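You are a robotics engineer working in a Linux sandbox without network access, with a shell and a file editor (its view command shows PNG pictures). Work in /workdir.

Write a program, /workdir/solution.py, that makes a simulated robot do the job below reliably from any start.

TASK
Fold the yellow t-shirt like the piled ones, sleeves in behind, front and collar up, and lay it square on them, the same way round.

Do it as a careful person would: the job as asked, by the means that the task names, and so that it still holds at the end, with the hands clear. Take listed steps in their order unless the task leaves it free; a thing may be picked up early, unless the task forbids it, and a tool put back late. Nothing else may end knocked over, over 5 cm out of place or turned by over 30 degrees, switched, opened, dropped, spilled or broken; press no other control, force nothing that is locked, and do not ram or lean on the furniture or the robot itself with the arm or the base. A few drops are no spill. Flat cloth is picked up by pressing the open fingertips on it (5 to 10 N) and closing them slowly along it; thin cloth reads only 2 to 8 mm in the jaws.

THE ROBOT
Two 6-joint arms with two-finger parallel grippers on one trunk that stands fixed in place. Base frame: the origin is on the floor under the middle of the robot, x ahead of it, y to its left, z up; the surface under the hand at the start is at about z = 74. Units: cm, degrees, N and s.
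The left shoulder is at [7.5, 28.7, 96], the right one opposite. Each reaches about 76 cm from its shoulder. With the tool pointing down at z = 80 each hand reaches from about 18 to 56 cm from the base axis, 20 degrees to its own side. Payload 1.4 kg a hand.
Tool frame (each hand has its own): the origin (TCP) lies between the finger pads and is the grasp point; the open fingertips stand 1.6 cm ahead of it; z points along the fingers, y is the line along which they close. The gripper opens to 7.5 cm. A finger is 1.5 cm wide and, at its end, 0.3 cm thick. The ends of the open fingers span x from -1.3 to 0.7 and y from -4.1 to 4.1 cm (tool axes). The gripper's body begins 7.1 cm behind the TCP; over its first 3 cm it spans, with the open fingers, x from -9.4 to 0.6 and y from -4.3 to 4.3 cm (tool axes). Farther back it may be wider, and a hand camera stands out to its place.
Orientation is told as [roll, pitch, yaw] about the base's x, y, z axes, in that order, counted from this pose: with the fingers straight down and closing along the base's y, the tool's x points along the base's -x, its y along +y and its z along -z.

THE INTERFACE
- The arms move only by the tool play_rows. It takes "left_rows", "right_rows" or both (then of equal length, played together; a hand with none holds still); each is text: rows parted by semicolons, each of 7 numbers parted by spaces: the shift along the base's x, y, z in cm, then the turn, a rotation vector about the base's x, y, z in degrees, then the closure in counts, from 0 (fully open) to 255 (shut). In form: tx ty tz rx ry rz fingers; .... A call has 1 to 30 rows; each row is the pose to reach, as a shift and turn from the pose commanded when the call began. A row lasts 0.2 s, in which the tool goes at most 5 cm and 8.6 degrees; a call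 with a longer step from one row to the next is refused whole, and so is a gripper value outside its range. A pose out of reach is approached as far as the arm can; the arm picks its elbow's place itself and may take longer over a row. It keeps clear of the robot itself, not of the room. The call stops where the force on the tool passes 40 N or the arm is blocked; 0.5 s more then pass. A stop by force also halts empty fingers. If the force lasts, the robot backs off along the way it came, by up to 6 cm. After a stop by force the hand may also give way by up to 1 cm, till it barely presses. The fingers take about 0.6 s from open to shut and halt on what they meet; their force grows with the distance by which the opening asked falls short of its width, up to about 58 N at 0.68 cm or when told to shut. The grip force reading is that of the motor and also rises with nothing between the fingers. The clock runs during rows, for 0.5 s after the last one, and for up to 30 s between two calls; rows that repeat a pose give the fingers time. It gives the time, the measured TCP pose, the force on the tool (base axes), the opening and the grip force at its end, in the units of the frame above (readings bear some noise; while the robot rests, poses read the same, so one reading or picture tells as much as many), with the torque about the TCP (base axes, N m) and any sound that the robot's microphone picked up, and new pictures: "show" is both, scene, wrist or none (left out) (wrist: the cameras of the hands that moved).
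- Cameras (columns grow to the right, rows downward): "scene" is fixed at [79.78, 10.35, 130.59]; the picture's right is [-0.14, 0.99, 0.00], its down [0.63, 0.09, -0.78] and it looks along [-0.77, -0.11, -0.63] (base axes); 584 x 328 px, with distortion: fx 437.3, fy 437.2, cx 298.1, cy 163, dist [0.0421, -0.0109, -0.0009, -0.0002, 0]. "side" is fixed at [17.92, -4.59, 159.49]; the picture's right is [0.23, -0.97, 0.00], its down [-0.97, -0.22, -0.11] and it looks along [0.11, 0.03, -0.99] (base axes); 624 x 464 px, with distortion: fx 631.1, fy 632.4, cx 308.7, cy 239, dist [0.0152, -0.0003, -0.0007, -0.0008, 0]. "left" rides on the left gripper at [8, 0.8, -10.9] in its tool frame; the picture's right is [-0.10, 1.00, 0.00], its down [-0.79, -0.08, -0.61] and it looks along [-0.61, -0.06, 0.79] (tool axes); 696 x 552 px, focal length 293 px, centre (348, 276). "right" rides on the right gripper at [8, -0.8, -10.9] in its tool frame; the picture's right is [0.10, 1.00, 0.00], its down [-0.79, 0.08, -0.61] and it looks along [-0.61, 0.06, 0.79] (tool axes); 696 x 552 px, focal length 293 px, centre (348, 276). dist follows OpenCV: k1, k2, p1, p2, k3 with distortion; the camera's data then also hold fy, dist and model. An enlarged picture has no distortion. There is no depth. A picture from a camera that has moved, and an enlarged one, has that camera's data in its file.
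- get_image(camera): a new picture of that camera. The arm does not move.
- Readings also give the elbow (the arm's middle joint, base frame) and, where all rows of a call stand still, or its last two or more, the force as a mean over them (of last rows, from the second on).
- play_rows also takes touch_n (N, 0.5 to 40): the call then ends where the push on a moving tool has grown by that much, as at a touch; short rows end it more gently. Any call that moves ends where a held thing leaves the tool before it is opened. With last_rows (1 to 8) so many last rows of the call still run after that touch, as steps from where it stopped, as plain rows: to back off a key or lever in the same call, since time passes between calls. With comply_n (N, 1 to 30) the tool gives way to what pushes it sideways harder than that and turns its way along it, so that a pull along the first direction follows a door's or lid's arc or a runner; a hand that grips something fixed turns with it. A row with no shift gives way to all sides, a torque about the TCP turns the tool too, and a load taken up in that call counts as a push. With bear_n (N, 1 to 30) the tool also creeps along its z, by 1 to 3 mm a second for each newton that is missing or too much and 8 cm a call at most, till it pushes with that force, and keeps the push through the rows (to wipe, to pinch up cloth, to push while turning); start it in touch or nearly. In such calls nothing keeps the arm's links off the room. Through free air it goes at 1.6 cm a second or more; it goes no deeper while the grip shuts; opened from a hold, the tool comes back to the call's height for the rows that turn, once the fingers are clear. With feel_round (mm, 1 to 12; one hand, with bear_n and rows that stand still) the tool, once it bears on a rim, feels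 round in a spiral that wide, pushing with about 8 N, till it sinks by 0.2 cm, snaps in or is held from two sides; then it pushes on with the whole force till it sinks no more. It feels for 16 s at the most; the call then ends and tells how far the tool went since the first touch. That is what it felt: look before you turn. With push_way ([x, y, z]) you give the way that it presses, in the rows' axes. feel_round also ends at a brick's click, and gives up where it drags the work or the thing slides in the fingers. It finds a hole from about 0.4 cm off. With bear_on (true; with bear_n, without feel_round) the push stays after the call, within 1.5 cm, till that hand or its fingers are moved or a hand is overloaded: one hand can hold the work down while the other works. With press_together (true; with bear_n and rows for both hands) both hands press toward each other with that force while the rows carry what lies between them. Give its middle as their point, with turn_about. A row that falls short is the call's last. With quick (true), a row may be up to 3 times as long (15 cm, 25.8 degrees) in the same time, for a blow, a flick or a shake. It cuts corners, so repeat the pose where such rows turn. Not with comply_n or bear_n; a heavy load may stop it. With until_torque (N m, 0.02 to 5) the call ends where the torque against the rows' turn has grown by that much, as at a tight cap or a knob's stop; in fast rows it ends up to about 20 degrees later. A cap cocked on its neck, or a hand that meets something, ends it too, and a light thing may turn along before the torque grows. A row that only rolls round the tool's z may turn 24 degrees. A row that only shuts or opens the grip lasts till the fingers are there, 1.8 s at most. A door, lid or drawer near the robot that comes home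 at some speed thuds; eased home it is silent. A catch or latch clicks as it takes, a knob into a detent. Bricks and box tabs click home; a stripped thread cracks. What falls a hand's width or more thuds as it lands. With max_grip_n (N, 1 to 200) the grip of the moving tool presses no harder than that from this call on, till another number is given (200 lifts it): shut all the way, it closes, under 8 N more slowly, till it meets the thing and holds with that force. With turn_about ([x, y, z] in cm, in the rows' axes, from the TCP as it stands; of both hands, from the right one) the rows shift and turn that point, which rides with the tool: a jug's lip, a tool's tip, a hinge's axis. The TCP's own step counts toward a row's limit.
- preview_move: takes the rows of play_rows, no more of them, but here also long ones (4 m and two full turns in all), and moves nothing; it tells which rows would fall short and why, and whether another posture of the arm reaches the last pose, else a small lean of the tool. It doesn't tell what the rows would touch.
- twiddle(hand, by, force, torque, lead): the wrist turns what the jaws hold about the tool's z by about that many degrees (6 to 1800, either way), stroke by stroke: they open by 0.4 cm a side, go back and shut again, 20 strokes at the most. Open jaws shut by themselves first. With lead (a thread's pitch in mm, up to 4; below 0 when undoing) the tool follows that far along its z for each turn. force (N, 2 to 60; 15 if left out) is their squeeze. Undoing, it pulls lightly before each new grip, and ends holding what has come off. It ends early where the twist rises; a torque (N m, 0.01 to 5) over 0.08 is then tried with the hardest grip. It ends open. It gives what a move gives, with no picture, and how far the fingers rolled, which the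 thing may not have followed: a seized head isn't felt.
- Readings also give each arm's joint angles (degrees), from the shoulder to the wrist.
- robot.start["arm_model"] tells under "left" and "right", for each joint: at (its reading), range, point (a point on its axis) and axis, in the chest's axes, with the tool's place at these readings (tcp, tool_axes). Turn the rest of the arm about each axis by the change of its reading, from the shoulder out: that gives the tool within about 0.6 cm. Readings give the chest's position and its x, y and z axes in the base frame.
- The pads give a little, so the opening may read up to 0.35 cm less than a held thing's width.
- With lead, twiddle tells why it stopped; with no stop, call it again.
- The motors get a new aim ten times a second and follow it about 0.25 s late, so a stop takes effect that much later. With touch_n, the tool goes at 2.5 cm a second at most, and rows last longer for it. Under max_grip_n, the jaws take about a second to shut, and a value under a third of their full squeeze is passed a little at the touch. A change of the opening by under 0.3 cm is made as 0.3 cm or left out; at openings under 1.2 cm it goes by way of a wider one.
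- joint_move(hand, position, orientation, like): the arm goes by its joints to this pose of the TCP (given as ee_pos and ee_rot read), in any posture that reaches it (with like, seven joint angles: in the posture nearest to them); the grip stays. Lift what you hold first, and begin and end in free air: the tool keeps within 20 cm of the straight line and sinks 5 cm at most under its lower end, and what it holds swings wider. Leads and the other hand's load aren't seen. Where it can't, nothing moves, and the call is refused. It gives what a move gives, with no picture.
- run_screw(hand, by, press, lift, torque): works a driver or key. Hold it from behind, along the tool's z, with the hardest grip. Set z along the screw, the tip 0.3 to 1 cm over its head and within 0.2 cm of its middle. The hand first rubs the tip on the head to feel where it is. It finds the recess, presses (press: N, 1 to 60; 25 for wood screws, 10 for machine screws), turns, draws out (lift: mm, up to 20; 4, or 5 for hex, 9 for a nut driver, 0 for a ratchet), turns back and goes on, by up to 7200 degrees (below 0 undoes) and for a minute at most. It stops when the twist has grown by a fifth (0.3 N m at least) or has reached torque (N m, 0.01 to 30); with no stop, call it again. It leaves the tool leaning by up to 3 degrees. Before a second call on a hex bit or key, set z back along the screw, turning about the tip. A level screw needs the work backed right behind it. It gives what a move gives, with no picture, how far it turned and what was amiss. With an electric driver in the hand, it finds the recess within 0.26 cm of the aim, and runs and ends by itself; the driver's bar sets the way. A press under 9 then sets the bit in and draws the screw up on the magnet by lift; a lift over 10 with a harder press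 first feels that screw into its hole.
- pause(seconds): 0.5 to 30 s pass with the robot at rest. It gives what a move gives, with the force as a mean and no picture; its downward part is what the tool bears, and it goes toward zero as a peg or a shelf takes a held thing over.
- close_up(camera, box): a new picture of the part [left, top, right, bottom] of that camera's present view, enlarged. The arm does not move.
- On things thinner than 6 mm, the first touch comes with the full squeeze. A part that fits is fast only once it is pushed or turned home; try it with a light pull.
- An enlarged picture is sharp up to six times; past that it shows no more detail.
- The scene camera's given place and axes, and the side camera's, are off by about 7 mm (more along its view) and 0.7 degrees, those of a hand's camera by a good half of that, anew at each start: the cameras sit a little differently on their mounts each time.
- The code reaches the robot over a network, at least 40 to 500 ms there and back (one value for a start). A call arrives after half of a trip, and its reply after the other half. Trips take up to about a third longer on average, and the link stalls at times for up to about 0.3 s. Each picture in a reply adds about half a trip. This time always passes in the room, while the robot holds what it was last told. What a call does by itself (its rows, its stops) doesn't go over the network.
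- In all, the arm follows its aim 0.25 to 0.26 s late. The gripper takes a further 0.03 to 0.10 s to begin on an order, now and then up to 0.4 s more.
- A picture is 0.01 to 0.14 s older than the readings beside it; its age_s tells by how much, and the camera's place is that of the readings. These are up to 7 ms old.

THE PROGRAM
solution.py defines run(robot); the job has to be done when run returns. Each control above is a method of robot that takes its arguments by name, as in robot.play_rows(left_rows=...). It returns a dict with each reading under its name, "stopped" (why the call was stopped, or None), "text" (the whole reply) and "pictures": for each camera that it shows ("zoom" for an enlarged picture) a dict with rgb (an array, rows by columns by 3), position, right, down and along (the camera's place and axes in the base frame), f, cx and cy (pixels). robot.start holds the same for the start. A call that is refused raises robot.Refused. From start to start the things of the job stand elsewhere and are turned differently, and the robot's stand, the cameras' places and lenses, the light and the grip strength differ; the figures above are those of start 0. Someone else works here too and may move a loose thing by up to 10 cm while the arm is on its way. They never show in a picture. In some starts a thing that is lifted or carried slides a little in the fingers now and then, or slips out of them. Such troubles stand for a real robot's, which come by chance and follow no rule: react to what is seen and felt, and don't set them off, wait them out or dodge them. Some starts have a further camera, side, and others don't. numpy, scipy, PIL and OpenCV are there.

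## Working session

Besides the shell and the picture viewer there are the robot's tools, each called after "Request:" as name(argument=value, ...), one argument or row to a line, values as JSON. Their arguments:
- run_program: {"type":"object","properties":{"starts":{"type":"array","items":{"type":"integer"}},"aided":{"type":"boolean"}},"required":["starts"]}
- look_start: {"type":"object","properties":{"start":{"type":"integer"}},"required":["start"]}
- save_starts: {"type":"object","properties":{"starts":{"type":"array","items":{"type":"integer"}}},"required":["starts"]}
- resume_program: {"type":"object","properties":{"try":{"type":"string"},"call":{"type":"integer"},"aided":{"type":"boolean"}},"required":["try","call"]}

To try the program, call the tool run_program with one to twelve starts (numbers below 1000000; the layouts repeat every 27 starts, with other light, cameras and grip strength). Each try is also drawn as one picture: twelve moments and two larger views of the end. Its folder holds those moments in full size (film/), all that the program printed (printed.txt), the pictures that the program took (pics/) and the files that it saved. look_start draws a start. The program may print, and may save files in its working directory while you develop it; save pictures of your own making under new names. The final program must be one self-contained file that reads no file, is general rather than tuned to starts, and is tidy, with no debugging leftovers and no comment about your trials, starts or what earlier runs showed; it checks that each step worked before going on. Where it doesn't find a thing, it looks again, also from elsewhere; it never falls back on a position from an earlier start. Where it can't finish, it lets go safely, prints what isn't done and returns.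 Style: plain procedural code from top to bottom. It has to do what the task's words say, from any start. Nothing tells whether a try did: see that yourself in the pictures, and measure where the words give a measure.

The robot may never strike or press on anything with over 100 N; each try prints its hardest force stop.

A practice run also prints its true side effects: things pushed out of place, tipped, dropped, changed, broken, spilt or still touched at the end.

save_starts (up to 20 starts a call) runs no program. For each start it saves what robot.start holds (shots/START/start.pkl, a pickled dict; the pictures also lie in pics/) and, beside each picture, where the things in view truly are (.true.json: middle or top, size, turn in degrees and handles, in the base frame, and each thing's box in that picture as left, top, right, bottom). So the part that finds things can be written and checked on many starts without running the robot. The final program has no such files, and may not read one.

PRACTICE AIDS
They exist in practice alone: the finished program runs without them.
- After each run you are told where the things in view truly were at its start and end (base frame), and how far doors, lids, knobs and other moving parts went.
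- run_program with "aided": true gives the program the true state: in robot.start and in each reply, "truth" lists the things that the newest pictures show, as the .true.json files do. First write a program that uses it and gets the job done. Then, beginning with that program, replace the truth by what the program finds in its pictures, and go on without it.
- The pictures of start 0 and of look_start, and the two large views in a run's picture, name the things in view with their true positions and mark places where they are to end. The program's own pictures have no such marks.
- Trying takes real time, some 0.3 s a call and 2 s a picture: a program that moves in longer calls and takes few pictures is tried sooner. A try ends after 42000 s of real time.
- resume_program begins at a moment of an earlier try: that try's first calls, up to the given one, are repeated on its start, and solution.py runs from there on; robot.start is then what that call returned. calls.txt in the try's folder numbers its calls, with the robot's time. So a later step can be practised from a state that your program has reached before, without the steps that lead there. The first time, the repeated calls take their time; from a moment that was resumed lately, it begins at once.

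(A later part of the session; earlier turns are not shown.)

View /workdir/m_scene.png

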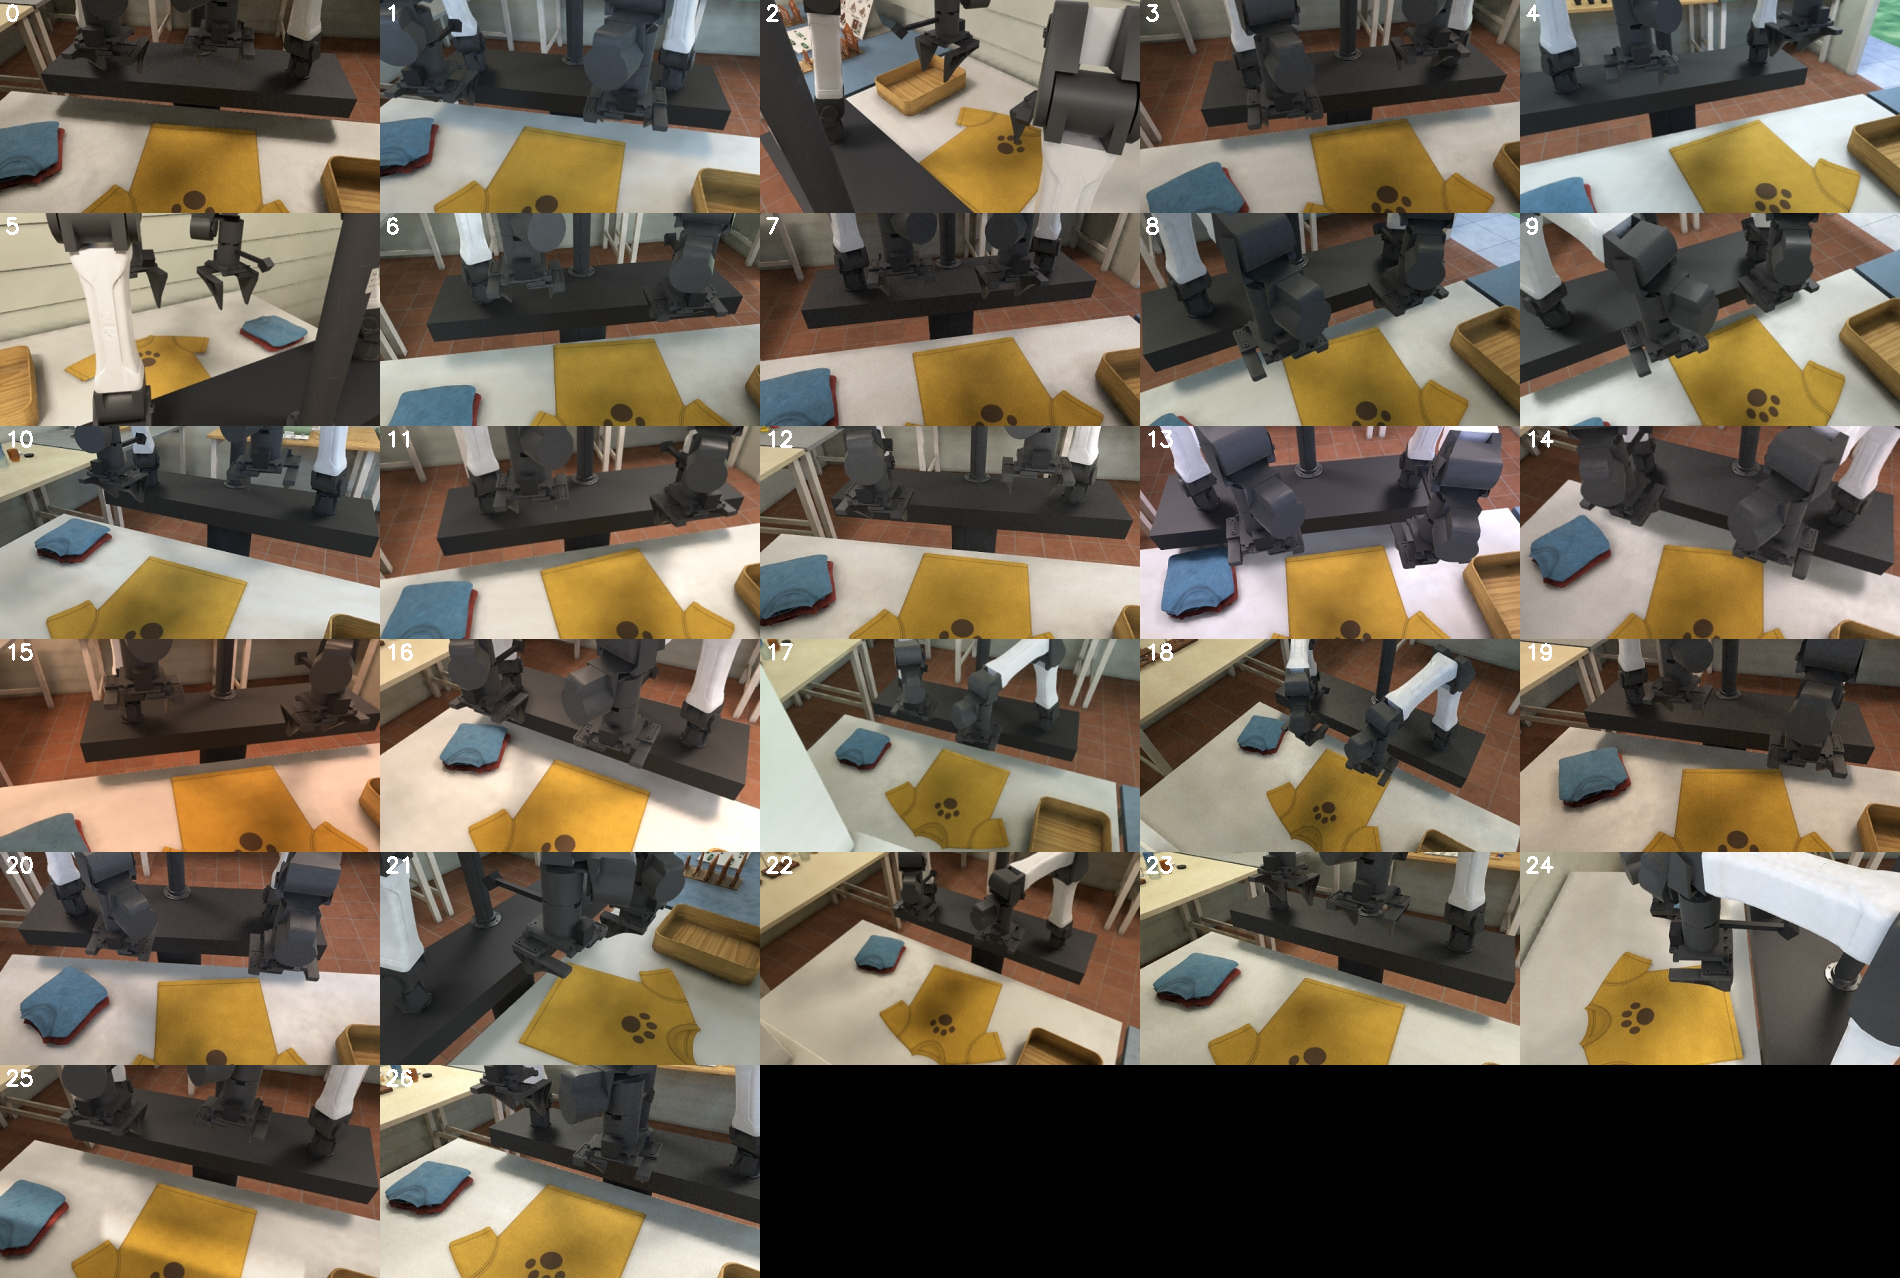

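View /workdir/m_right.png

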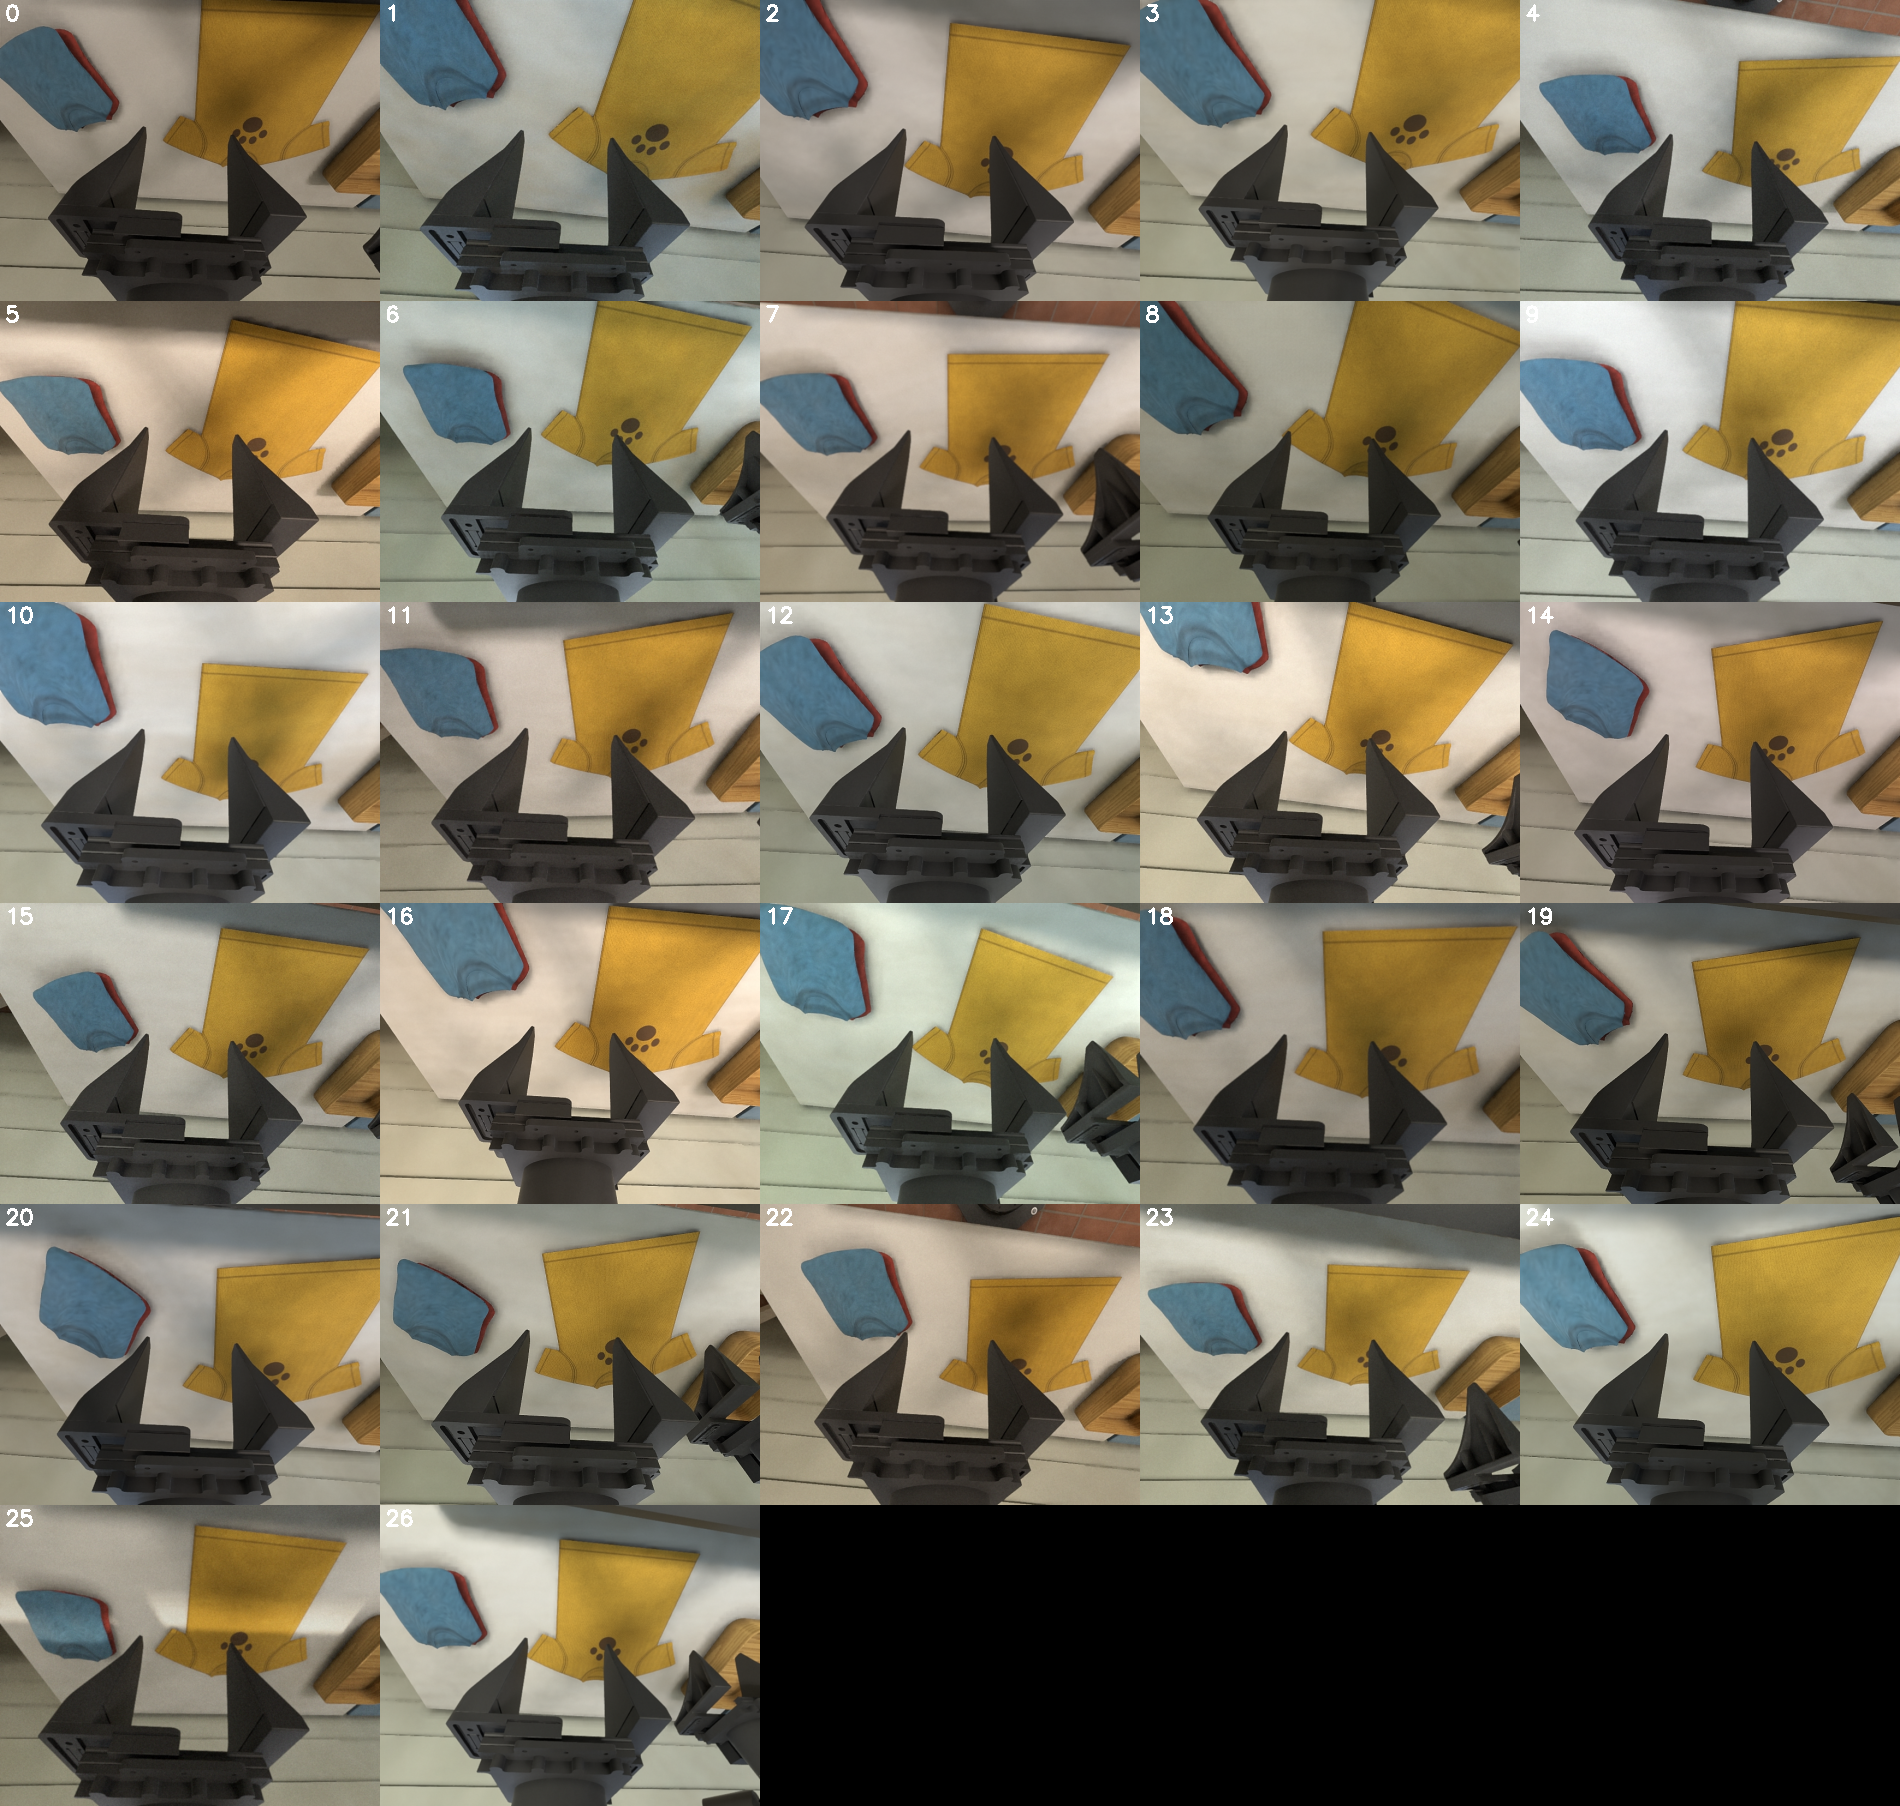

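```bash
cd /workdir; cat > kin.py <<'E'
import pickle, numpy as np
from scipy.spatial.transform import Rotation as Ro
from scipy.optimize import least_squares
D=pickle.load(open('/workdir/shots/0/start.pkl','rb'))
AM=D['arm_model']; CH=np.array([0,0,96.])
R0=np.diag([-1.,1,-1])
def rpy(r): return Ro.from_euler('xyz',r,degrees=True).as_matrix()@R0
def fk(h,q,AM=AM,pts=False):
    m=AM[h]; R=np.eye(3); t=np.zeros(3); P=[]
    for i in range(7):
        a=np.array(m['axis'][i]); p=np.array(m['point'][i])
        P.append(R@p+t+CH)
        if not a.any(): continue
        Ri=Ro.from_rotvec(a/np.linalg.norm(a)*np.radians(q[i]-m['at'][i])).as_matrix()
        t=t+R@(p-Ri@p); R=R@Ri
    out=(R@np.array(m['tcp'])+t+CH, R@np.array(m['tool_axes']).T)
    return out+(P,) if pts else out
def ik(h,p,R,q0=None):
    m=AM[h]; idx=[0,1,3,4,5,6]; rg=np.array(m['range'])[idx]
    if q0 is None: q0=np.array(m['at'])
    def f(x):
        q=np.zeros(7); q[idx]=x; pp,RR=fk(h,q)
        return np.r_[pp-p,20*Ro.from_matrix(RR@R.T).as_rotvec()]
    r=least_squares(f,np.clip(np.array(q0)[idx],rg[:,0]+.1,rg[:,1]-.1),bounds=(rg[:,0],rg[:,1]),max_nfev=60)
    q=np.zeros(7); q[idx]=r.x
    return q,np.linalg.norm(r.fun)
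if __name__=='__main__':
    for h in ['right']:
        m=AM[h]; P=np.array(m['point'])
        print(np.linalg.norm(np.diff(P,axis=0),axis=1), np.linalg.norm(P[-1]-m['tcp']))
    for z in (75.6,95,110):
      for pitch in (0,-30,-60):
        print('z',z,'pitch',pitch)
        for y in (30,20,10,0,-10,-20,-30,-45,-60):
            ok=[x for x in range(10,90,2) if ik('right',np.array([x,y,z]),rpy([0,pitch,0]))[1]<0.2]
            print('  y',y,(ok[0],ok[-1]) if ok else None,end=';')
        print()
E
time python3 kin.py
```

```text
[ 4.55343826  0.         26.40373648 25.21680987  8.39319367  5.29145538] 13.819283628321692
z 75.6 pitch 0
  y 30 None;  y 20 (10, 20);  y 10 (10, 36);  y 0 (10, 46);  y -10 (10, 50);  y -20 (10, 54);  y -30 (12, 54);  y -45 (10, 52);  y -60 (10, 46);
z 75.6 pitch -30
  y 30 None;  y 20 (10, 34);  y 10 (10, 50);  y 0 (10, 58);  y -10 (10, 64);  y -20 (10, 66);  y -30 (24, 68);  y -45 (10, 64);  y -60 (10, 58);
z 75.6 pitch -60
  y 30 None;  y 20 (10, 48);  y 10 (10, 62);  y 0 (10, 70);  y -10 (14, 74);  y -20 (16, 76);  y -30 (38, 78);  y -45 (14, 76);  y -60 (10, 70);
z 95 pitch 0
  y 30 None;  y 20 None;  y 10 (10, 24);  y 0 (10, 36);  y -10 (10, 42);  y -20 (10, 46);  y -30 (10, 48);  y -45 (10, 44);  y -60 (10, 36);
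z 95 pitch -30
  y 30 None;  y 20 None;  y 10 (10, 42);  y 0 (10, 52);  y -10 (10, 58);  y -20 (10, 62);  y -30 (10, 62);  y -45 (10, 60);  y -60 (10, 52);
z 95 pitch -60
  y 30 None;  y 20 (20, 42);  y 10 (10, 58);  y 0 (10, 66);  y -10 (14, 72);  y -20 (16, 74);  y -30 (18, 76);  y -45 (14, 74);  y -60 (10, 66);
z 110 pitch 0
  y 30 None;  y 20 None;  y 10 None;  y 0 None;  y -10 None;  y -20 None;  y -30 None;  y -45 None;  y -60 None;
z 110 pitch -30
  y 30 None;  y 20 None;  y 10 None;  y 0 None;  y -10 (22, 46);  y -20 (20, 50);  y -30 (18, 52);  y -45 (22, 48);  y -60 None;
z 110 pitch -60
  y 30 None;  y 20 None;  y 10 (24, 44);  y 0 (20, 58);  y -10 (20, 64);  y -20 (20, 68);  y -30 (10, 68);  y -45 (20, 66);  y -60 (20, 58);
real	1m7.074s
user	1m7.028s
sys	0m0.100s
```

```bash
cd /workdir; cat > lib.py <<'E'
import pickle, time
import numpy as np, cv2
from scipy.spatial.transform import Rotation as Ro
R0=np.diag([-1.,1,-1])
HANDS=('left','right')
def rpy(r): return Ro.from_euler('xyz',r,degrees=True).as_matrix()@R0
S={}
def init(robot):
    S['robot']=robot; S['last']=robot.start; S['log']=[]; S['t0']=time.time()
    for h in HANDS:
        S[h]=dict(p=np.array(robot.start[h+'_ee_pos']),R=rpy(robot.start[h+'_ee_rot']),g=0 if robot.start[h+'_finger_gap']>7 else 255)
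def note(r,tag=''):
    S['last']=r
    s=f"[{tag}] t={r.get('time')} real={time.time()-S['t0']:.0f} stop={r.get('stopped')}"
    for h in HANDS:
        if h+'_ee_pos' in r:
            s+=f"\n    {h[0]} cmd={np.round(S[h]['p'],1)} pos={r[h+'_ee_pos']} rot={r[h+'_ee_rot']} F={r[h+'_force']} gap={r[h+'_finger_gap']} g={r[h+'_grasp_force']}"
    print(s,flush=True)
    S['log'].append((tag,r))
    return r
def dump(name='log.pkl'):
    pickle.dump(S['log'],open(name,'wb'))
def play(paths,tag='',**kw):
    """paths: hand -> list of (p,R,g), one per row."""
    n=max(len(v) for v in paths.values())
    for a in range(0,n,30):
        args={}
        for h,v in paths.items():
            v=list(v)+[v[-1]]*(n-len(v)); rows=[]
            for p,R,g in v[a:a+30]:
                d=np.r_[p-S[h]['p'],Ro.from_matrix(R@S[h]['R'].T).as_rotvec(degrees=True)]
                rows.append(' '.join('%.3f'%x for x in d)+' %d'%round(g))
            args[h+'_rows']=';'.join(rows)
            S[h]=dict(p=np.array(p,float),R=R,g=g)
        k=dict(kw)
        if a+30<n: k.pop('show',None)
        r=note(S['robot'].play_rows(**args,**k),tag)
        if r['stopped']: break
    return r
def line(h,p=None,R=None,g=None,step=3.,turn=7.,n=None,frm=None):
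    p0,Ra,g0=frm or (S[h]['p'],S[h]['R'],S[h]['g'])
    p=p0 if p is None else np.array(p,float); R=Ra if R is None else R; g=g0 if g is None else g
    w=Ro.from_matrix(R@Ra.T).as_rotvec()
    n=n or int(max(1,np.ceil(np.linalg.norm(p-p0)/step),np.ceil(np.degrees(np.linalg.norm(w))/turn)))
    return [(p0+(p-p0)*t,Ro.from_rotvec(w*t).as_matrix()@Ra,g0+(g-g0)*t) for t in np.arange(1,n+1)/n]
def go(tag='',step=3.,kw={},**tg):
    n=max(len(line(h,*t,step=step)) for h,t in tg.items())
    return play({h:line(h,*t,n=n) for h,t in tg.items()},tag,**kw)
def truth(r,name):
    t=r['truth']
    if isinstance(t,dict): t=t['things']
    return [x for x in t if name in x['name']][0]
E
cat > solution.py <<'E'
import sys; sys.path.insert(0,'/workdir')
from lib import *
def run(robot):
    init(robot)
    print(robot.start['truth'])
    r=go('up',left=([30,30,108],rpy([0,0,0])),right=([30,-30,108],rpy([0,0,0])),kw=dict(show='both'))
    print(r['text'])
    note(robot.get_image(camera='side'),'side')
    r=go('over',right=([24,-7,82],rpy([0,0,0]),120),left=([24,16,82],rpy([0,0,0]),120),kw=dict(show='both'))
    r=go('down',step=0.5,right=([24,-7,73],),kw=dict(touch_n=5))
    print(r['text'])
    S['right']['p']=np.array(r['right_ee_pos'])
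    r=play({'right':line('right',n=5)},'bear',bear_n=7,show='wrist')
    print(r['text'])
    r=play({'right':line('right',g=255,n=10)},'close',bear_n=7,show='wrist')
    print(r['text'])
    S['right']['p']=np.array(r['right_ee_pos'])
    r=go('lift',right=([24,-7,90],),kw=dict(show='both'))
    print(r['text'])
    dump()
E
```

```text
(no output)
```

```bash
cd /workdir; sed -i 's/\[30,30,108\]/[25,36,100]/; s/\[30,-30,108\]/[25,-36,100]/' solution.py
```

```text
(no output)
```

Request:
run_program(
  starts=[0],
  aided=true,
)

```text
start 0: the program ran to its end; ended at 21 s after 7 calls; force stops 0; side effects: kid tee is still touched; picture: runs/003_start0/film.png
truly, at the start (base frame, cm): yellow t-shirt middle [40.6, 5.2, 74.2], its own corners (two of the hem, then the upper outer ends) [[19.6, 19.6, 74.2], [20.6, -10.5, 74.2], [51.5, -17.4, 74.3], [49.9, 28.6, 74.3]], the middle of its top edge [58.6, 5.8, 74.2], 100% lying open; folded blue t-shirt middle [37.0, -39.2, 77.0], turned -66.0 degrees; folded red t-shirt middle [37.2, -38.2, 75.0], turned -68.0 degrees
truly, at the end (base frame, cm): yellow t-shirt middle [36.8, 2.1, 76.6], its own corners (two of the hem, then the upper outer ends) [[15.6, 9.6, 75.0], [21.2, -7.9, 85.7], [43.9, -18.2, 74.1], [44.2, 24.9, 74.3]], the middle of its top edge [54.3, 2.8, 74.2], 85% lying open; washing basket middle [46.8, 44.8, 77.5], turned -90.0 degrees; folded blue t-shirt middle [37.0, -39.2, 77.0], turned -66.0 degrees; folded red t-shirt middle [37.2, -38.2, 75.0], turned -68.0 degrees
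.31, 121.92]
right_ee_pos: [23.76, -7.1, 75.93]
right_ee_rot: [-0.3, 0.7, 0.6]
right_force: [-1.2, -3.1, 8.9]
right_mean force: [-0.09, -1.57, 8.39]
right_moment: [0.12, -0.1, 0.01]
right_finger_gap: 4.0
right_grasp_force: 0.1
right_joint angles: [45.8, 30.6, 0.0, 121.5, 28.7, 89.7, 45.3]
right_elbow: [16.8, -18.91, 118.69]
right joints allow a turn about the tool's z of: [70.0, -110.0]
chest position: [-0.02, 0.01, 96.0]
chest axes: [[1.0, 0.0, 0.0001], [0.0, 1.0, 0.0], [-0.0001, 0.0, 1.0]]
[close] t=19.3 real=303 stop=None
    l cmd=[24. 16. 82.] pos=[23.89, 15.94, 82.01] rot=[0.0, 0.3, -0.3] F=[0.5, 0.3, 0.0] gap=4.0 g=0.0
    r cmd=[23.8 -7.1 76. ] pos=[23.65, -6.85, 75.91] rot=[0.3, 1.1, 0.7] F=[1.0, -0.8, 9.8] gap=0.36 g=24.9
time: 19.3
left_ee_pos: [23.89, 15.94, 82.01]
left_ee_rot: [0.0, 0.3, -0.3]
left_force: [0.5, 0.3, 0.0]
left_mean force: [-0.14, 0.15, 0.15]
left_moment: [-0.02, -0.02, 0.01]
left_finger_gap: 4.0
left_grasp_force: 0.0
left_joint angles: [32.2, 10.7, 0.0, 132.2, 37.3, 89.9, 31.9]
left_elbow: [11.82, 26.31, 121.92]
right_ee_pos: [23.65, -6.85, 75.91]
right_ee_rot: [0.3, 1.1, 0.7]
right_force: [1.0, -0.8, 9.8]
right_mean force: [0.65, -0.57, 9.0]
right_moment: [0.05, -0.01, 0.02]
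right_finger_gap: 0.36
right_grasp_force: 24.9
right_joint angles: [46.0, 30.7, 0.0, 121.4, 28.4, 89.0, 45.3]
right_elbow: [16.8, -18.91, 118.69]
right joints allow a turn about the tool's z of: [70.0, -110.0]
chest position: [-0.02, 0.01, 96.0]
chest axes: [[1.0, 0.0, 0.0001], [0.0, 1.0, 0.0], [-0.0001, 0.0, 1.0]]
[lift] t=21.0 real=352 stop=None
    l cmd=[24. 16. 82.] pos=[23.89, 15.94, 82.01] rot=[0.0, 0.3, -0.3] F=[-0.3, 1.5, 0.7] gap=4.0 g=0.1
    r cmd=[24. -7. 90.] pos=[24.41, -6.68, 89.32] rot=[0.6, -0.3, 0.6] F=[-0.4, 1.7, -3.0] gap=0.36 g=24.6
time: 21.0
left_ee_pos: [23.89, 15.94, 82.01]
left_ee_rot: [0.0, 0.3, -0.3]
left_force: [-0.3, 1.5, 0.7]
left_moment: [0.01, 0.0, 0.0]
left_finger_gap: 4.0
left_grasp_force: 0.1
left_joint angles: [32.2, 10.7, 0.0, 132.2, 37.3, 89.9, 31.9]
left_elbow: [11.82, 26.31, 121.92]
right_ee_pos: [24.41, -6.68, 89.32]
right_ee_rot: [0.6, -0.3, 0.6]
right_force: [-0.4, 1.7, -3.0]
right_moment: [0.05, 0.0, 0.04]
right_finger_gap: 0.36
right_grasp_force: 24.6
right_joint angles: [45.6, 14.3, 0.0, 108.4, 56.6, 89.8, 45.0]
right_elbow: [12.01, -23.9, 121.59]
right joints allow a turn about the tool's z of: [70.0, -170.0]
chest position: [-0.02, 0.01, 96.0]
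chest axes: [[1.0, 0.0, 0.0], [0.0, 1.0, 0.0], [0.0, 0.0, 1.0]]
```

```bash
cd /workdir; ls -R runs/003_start0; cat runs/003_start0/calls.txt; grep -v -E "^(left|right|chest|time)" runs/003_start0/printed.txt; grep -n -A24 "^\[down" runs/003_start0/printed.txt
```

```text
runs/003_start0:
calls.txt
film
film.png
log.pkl
pics
printed.txt
solution.py

runs/003_start0/film:
00_0s.png
01_3s.png
02_3s.png
03_6s.png
04_6s.png
05_12s.png
06_12s.png
07_19s.png
08_19s.png
09_21s.png
10_21s.png
11_21s.png

runs/003_start0/pics:
000_left.json
000_left.png
000_right.json
000_right.png
000_scene.json
000_scene.png
000_side.json
000_side.png
001_left.json
001_left.png
001_right.json
001_right.png
001_scene.json
001_scene.png
002_side.json
002_side.png
003_left.json
003_left.png
003_right.json
003_right.png
003_scene.json
003_scene.png
005_right.json
005_right.png
007_right.json
007_right.png
009_right.json
009_right.png
009_scene.json
009_scene.png
1 2.7 s play_rows
2 3.0 s get_image
3 6.1 s play_rows
4 10.0 s play_rows
5 11.6 s play_rows
6 19.3 s play_rows
7 21.0 s play_rows
[{'name': 'yellow t-shirt', 'centre': [40.6, 5.2, 74.2], 'corners': [[19.6, 19.6, 74.2], [20.6, -10.5, 74.2], [51.5, -17.4, 74.3], [49.9, 28.6, 74.3]], 'top_z': 74.9, 'own_corners': [[19.6, 19.6, 74.2], [20.6, -10.5, 74.2], [51.5, -17.4, 74.3], [49.9, 28.6, 74.3]], 'lies_open': 1.0, 'neck': [58.6, 5.8, 74.2]}, {'name': 'folded blue t-shirt', 'centre': [37.0, -39.2, 77.0], 'size': [18.0, 19.9, 2.0], 'yaw': -66.0, 'tilt': 0, 'foot_top_z': [76.0, 78.1]}, {'name': 'folded red t-shirt', 'centre': [37.2, -38.2, 75.0], 'size': [18.0, 19.9, 2.0], 'yaw': -68.0, 'tilt': 0, 'foot_top_z': [73.7, 76.2]}]
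[up] t=2.7 real=9 stop=None
    l cmd=[ 25.  36. 100.] pos=[24.88, 35.76, 99.99] rot=[0.1, 0.3, 1.4] F=[-2.5, -1.4, -2.1] gap=7.51 g=0.2
    r cmd=[ 25. -36. 100.] pos=[24.96, -35.76, 100.01] rot=[-0.2, 0.1, -1.2] F=[1.0, 0.5, 1.0] gap=7.51 g=0.0
[side] t=None real=11 stop=None
[over] t=6.1 real=20 stop=None
    l cmd=[24. 16. 82.] pos=[23.68, 16.1, 82.12] rot=[0.2, 0.7, -0.8] F=[-0.7, 1.0, 1.4] gap=4.0 g=0.2
    r cmd=[24. -7. 82.] pos=[23.78, -7.39, 82.17] rot=[-0.3, 0.6, 1.2] F=[-2.0, -2.7, 1.0] gap=4.0 g=0.1
[down] t=10.0 real=51 stop=stopped in row 15 (right hand): the force on the tool changed by as much as was asked; the commanded pose now lies on the row's line, as far along as the tool got
    l cmd=[24. 16. 82.] pos=[23.89, 15.94, 82.01] rot=[0.0, 0.3, -0.3] F=[-1.2, -0.6, -0.2] gap=4.0 g=0.2
    r cmd=[24. -7. 73.] pos=[23.76, -7.08, 75.99] rot=[-0.3, 0.7, 0.6] F=[0.6, 0.5, 3.8] gap=4.0 g=0.1
stopped in row 15 (right hand): the force on the tool changed by as much as was asked; the commanded pose now lies on the row's line, as far along as the tool got
[bear] t=11.6 real=95 stop=None
    l cmd=[24. 16. 82.] pos=[23.89, 15.94, 82.01] rot=[0.0, 0.3, -0.3] F=[0.2, -0.3, 0.6] gap=4.0 g=0.1
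    r cmd=[23.8 -7.1 76. ] pos=[23.76, -7.1, 75.93] rot=[-0.3, 0.7, 0.6] F=[-1.2, -3.1, 8.9] gap=4.0 g=0.1
[close] t=19.3 real=303 stop=None
    l cmd=[24. 16. 82.] pos=[23.89, 15.94, 82.01] rot=[0.0, 0.3, -0.3] F=[0.5, 0.3, 0.0] gap=4.0 g=0.0
    r cmd=[23.8 -7.1 76. ] pos=[23.65, -6.85, 75.91] rot=[0.3, 1.1, 0.7] F=[1.0, -0.8, 9.8] gap=0.36 g=24.9
[lift] t=21.0 real=352 stop=None
    l cmd=[24. 16. 82.] pos=[23.89, 15.94, 82.01] rot=[0.0, 0.3, -0.3] F=[-0.3, 1.5, 0.7] gap=4.0 g=0.1
    r cmd=[24. -7. 90.] pos=[24.41, -6.68, 89.32] rot=[0.6, -0.3, 0.6] F=[-0.4, 1.7, -3.0] gap=0.36 g=24.6
30:[down] t=10.0 real=51 stop=stopped in row 15 (right hand): the force on the tool changed by as much as was asked; the commanded pose now lies on the row's line, as far along as the tool got
31-    l cmd=[24. 16. 82.] pos=[23.89, 15.94, 82.01] rot=[0.0, 0.3, -0.3] F=[-1.2, -0.6, -0.2] gap=4.0 g=0.2
32-    r cmd=[24. -7. 73.] pos=[23.76, -7.08, 75.99] rot=[-0.3, 0.7, 0.6] F=[0.6, 0.5, 3.8] gap=4.0 g=0.1
33-time: 10.0
34-left_ee_pos: [23.89, 15.94, 82.01]
35-left_ee_rot: [0.0, 0.3, -0.3]
36-left_force: [-1.2, -0.6, -0.2]
37-left_moment: [-0.02, 0.0, 0.01]
38-left_finger_gap: 4.0
39-left_grasp_force: 0.2
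40-left_joint angles: [32.2, 10.7, 0.0, 132.2, 37.3, 89.9, 31.9]
41-left_elbow: [11.82, 26.31, 121.92]
42-right_ee_pos: [23.76, -7.08, 75.99]
43-right_ee_rot: [-0.3, 0.7, 0.6]
44-right_force: [0.6, 0.5, 3.8]
45-right_moment: [0.08, -0.04, -0.02]
46-right_finger_gap: 4.0
47-right_grasp_force: 0.1
48-right_joint angles: [45.9, 30.4, 0.0, 121.5, 28.8, 89.7, 45.3]
49-right_elbow: [16.7, -18.99, 118.8]
50-right hand out of reach, approached as far as the arm can: row 14 (row 14: the arm would meet the robot's body; short by 0.5 cm and 0.0 degrees)
51-right joints allow a turn about the tool's z of: [70.0, -110.0]
52-chest position: [-0.02, 0.01, 96.0]
53-chest axes: [[1.0, 0.0, 0.0], [0.0, 1.0, 0.0], [0.0, 0.0, 1.0]]
54-stopped in row 15 (right hand): the force on the tool changed by as much as was asked; the commanded pose now lies on the row's line, as far along as the tool got
```

View /workdir/runs/003_start0/film.png

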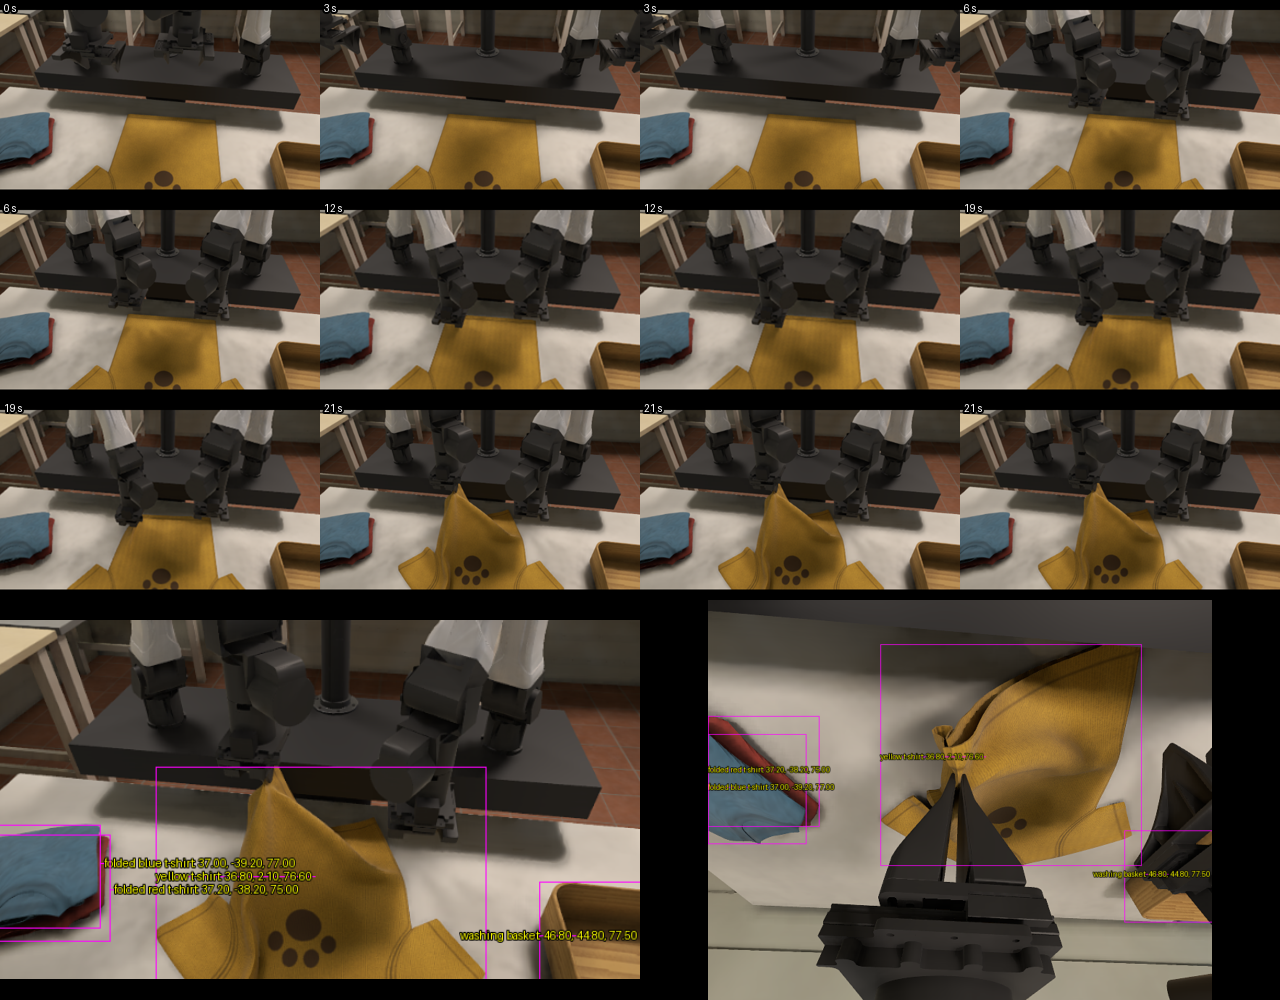

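```bash
cd /workdir; python3 -c "
import cv2,numpy as np
d='runs/003_start0/pics/'
a=[cv2.imread(d+n) for n in ['001_right.png','005_right.png','007_right.png','009_right.png']]
cv2.imwrite('v.png',np.vstack([np.hstack(a[:2]),np.hstack(a[2:])]))
a=cv2.imread(d+'002_side.png'); cv2.imwrite('v2.png',cv2.resize(a,None,fx=1.6,fy=1.6,interpolation=cv2.INTER_CUBIC))
"
```

```text
(no output)
```

View /workdir/v.png

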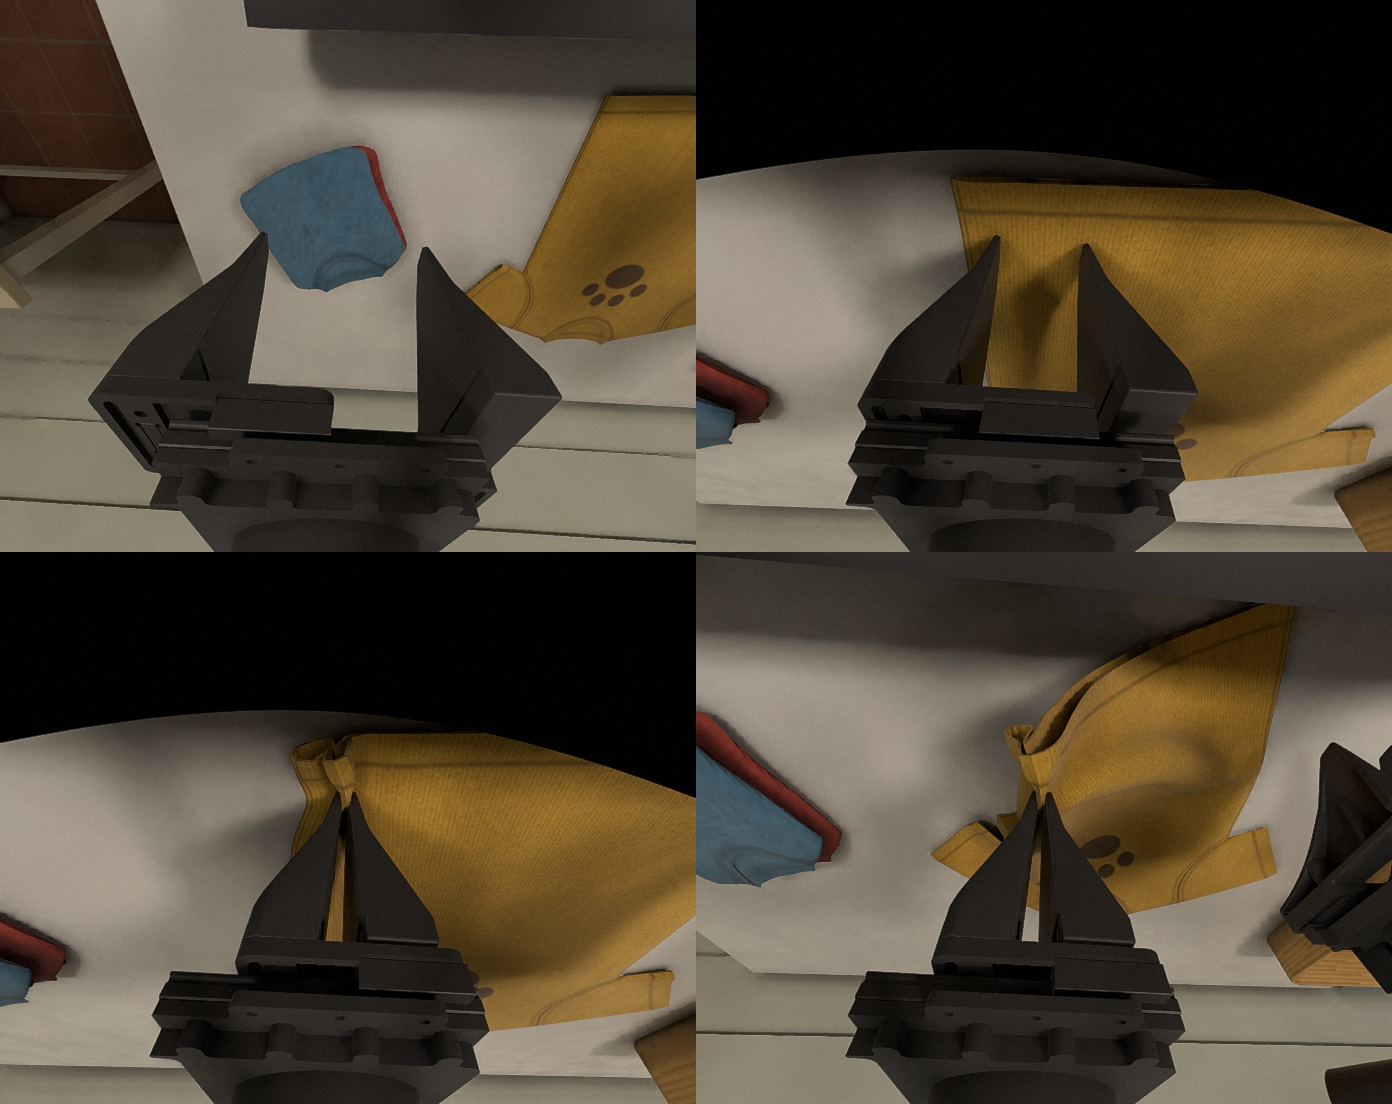

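View /workdir/v2.png

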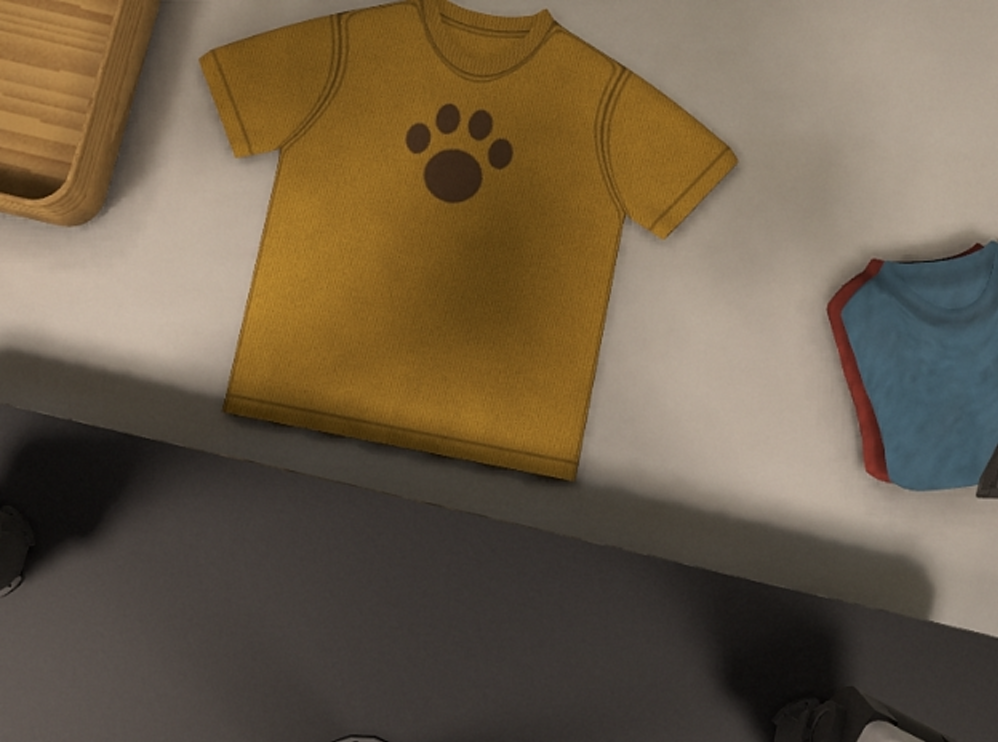

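```bash
cd /workdir; which gcc g++ cc clang tcc rustc go; python3 -m pip list 2>/dev/null; cat > vis.py <<'E'
import numpy as np, cv2
def proj(c,P):
    P=np.atleast_2d(P)-c['position']; z=P@c['along']
    x=P@c['right']/z; y=P@c['down']/z
    if 'dist' in c:
        k1,k2,p1,p2,k3=c['dist']; r=x*x+y*y; k=1+k1*r+k2*r*r+k3*r**3
        x,y=x*k+2*p1*x*y+p2*(r+2*x*x), y*k+p1*(r+2*y*y)+2*p2*x*y
    return np.c_[c['cx']+c['f']*x,c['cy']+c.get('fy',c['f'])*y],z
def top(c,z=74.2,x=(5,85),y=(-65,55),s=6):
    X,Y=np.meshgrid(np.arange(x[1],x[0],-1/s),np.arange(y[1],y[0],-1/s),indexing='ij')
    uv,d=proj(c,np.c_[X.ravel(),Y.ravel(),np.full(X.size,z)])
    uv[d<1]=-9
    uv=uv.reshape(X.shape+(2,)).astype(np.float32)
    im=cv2.remap(np.ascontiguousarray(c['rgb'][:,:,::-1]),uv[...,0],uv[...,1],cv2.INTER_LINEAR)
    return im,lambda p:(int(round((y[1]-p[1])*s)),int(round((x[1]-p[0])*s)))
def grid(im,px,x=(5,85),y=(-65,55)):
    o=im.copy()
    for a in range(-100,101,10):
        cv2.line(o,px((a,-100)),px((a,100)),(255,255,0),1); cv2.line(o,px((-100,a)),px((100,a)),(255,255,0),1)
    im=cv2.addWeighted(im,.75,o,.25,0)
    for a in range(-100,101,10):
        cv2.putText(im,str(a),(2,px((a,0))[1]-2),0,.4,(0,255,0),1); cv2.putText(im,str(a),(px((0,a))[0]+2,12),0,.4,(0,255,0),1)
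    return im
E
python3 -c "
from vis import *; import pickle
L=pickle.load(open('runs/003_start0/log.pkl','rb'))
cs=[L[0][1]['pictures'][k] for k in ('left','right','scene')]+[L[1][1]['pictures']['side']]
T=[[19.6, 19.6, 74.2], [20.6, -10.5, 74.2], [51.5, -17.4, 74.3], [49.9, 28.6, 74.3],[58.6,5.8,74]]
o=[]
for c in cs:
    im,px=top(c); im=grid(im,px)
    for p in T: cv2.circle(im,px(p),3,(0,0,255),-1)
    o.append(im)
cv2.imwrite('v.png',np.vstack([np.hstack(o[:2]),np.hstack(o[2:])]))
"
```

```text
which: no gcc in (/usr/local/sbin:/usr/local/bin:/usr/sbin:/usr/bin:/sbin:/bin)
which: no g++ in (/usr/local/sbin:/usr/local/bin:/usr/sbin:/usr/bin:/sbin:/bin)
which: no cc in (/usr/local/sbin:/usr/local/bin:/usr/sbin:/usr/bin:/sbin:/bin)
which: no clang in (/usr/local/sbin:/usr/local/bin:/usr/sbin:/usr/bin:/sbin:/bin)
which: no tcc in (/usr/local/sbin:/usr/local/bin:/usr/sbin:/usr/bin:/sbin:/bin)
which: no rustc in (/usr/local/sbin:/usr/local/bin:/usr/sbin:/usr/bin:/sbin:/bin)
which: no go in (/usr/local/sbin:/usr/local/bin:/usr/sbin:/usr/bin:/sbin:/bin)
```

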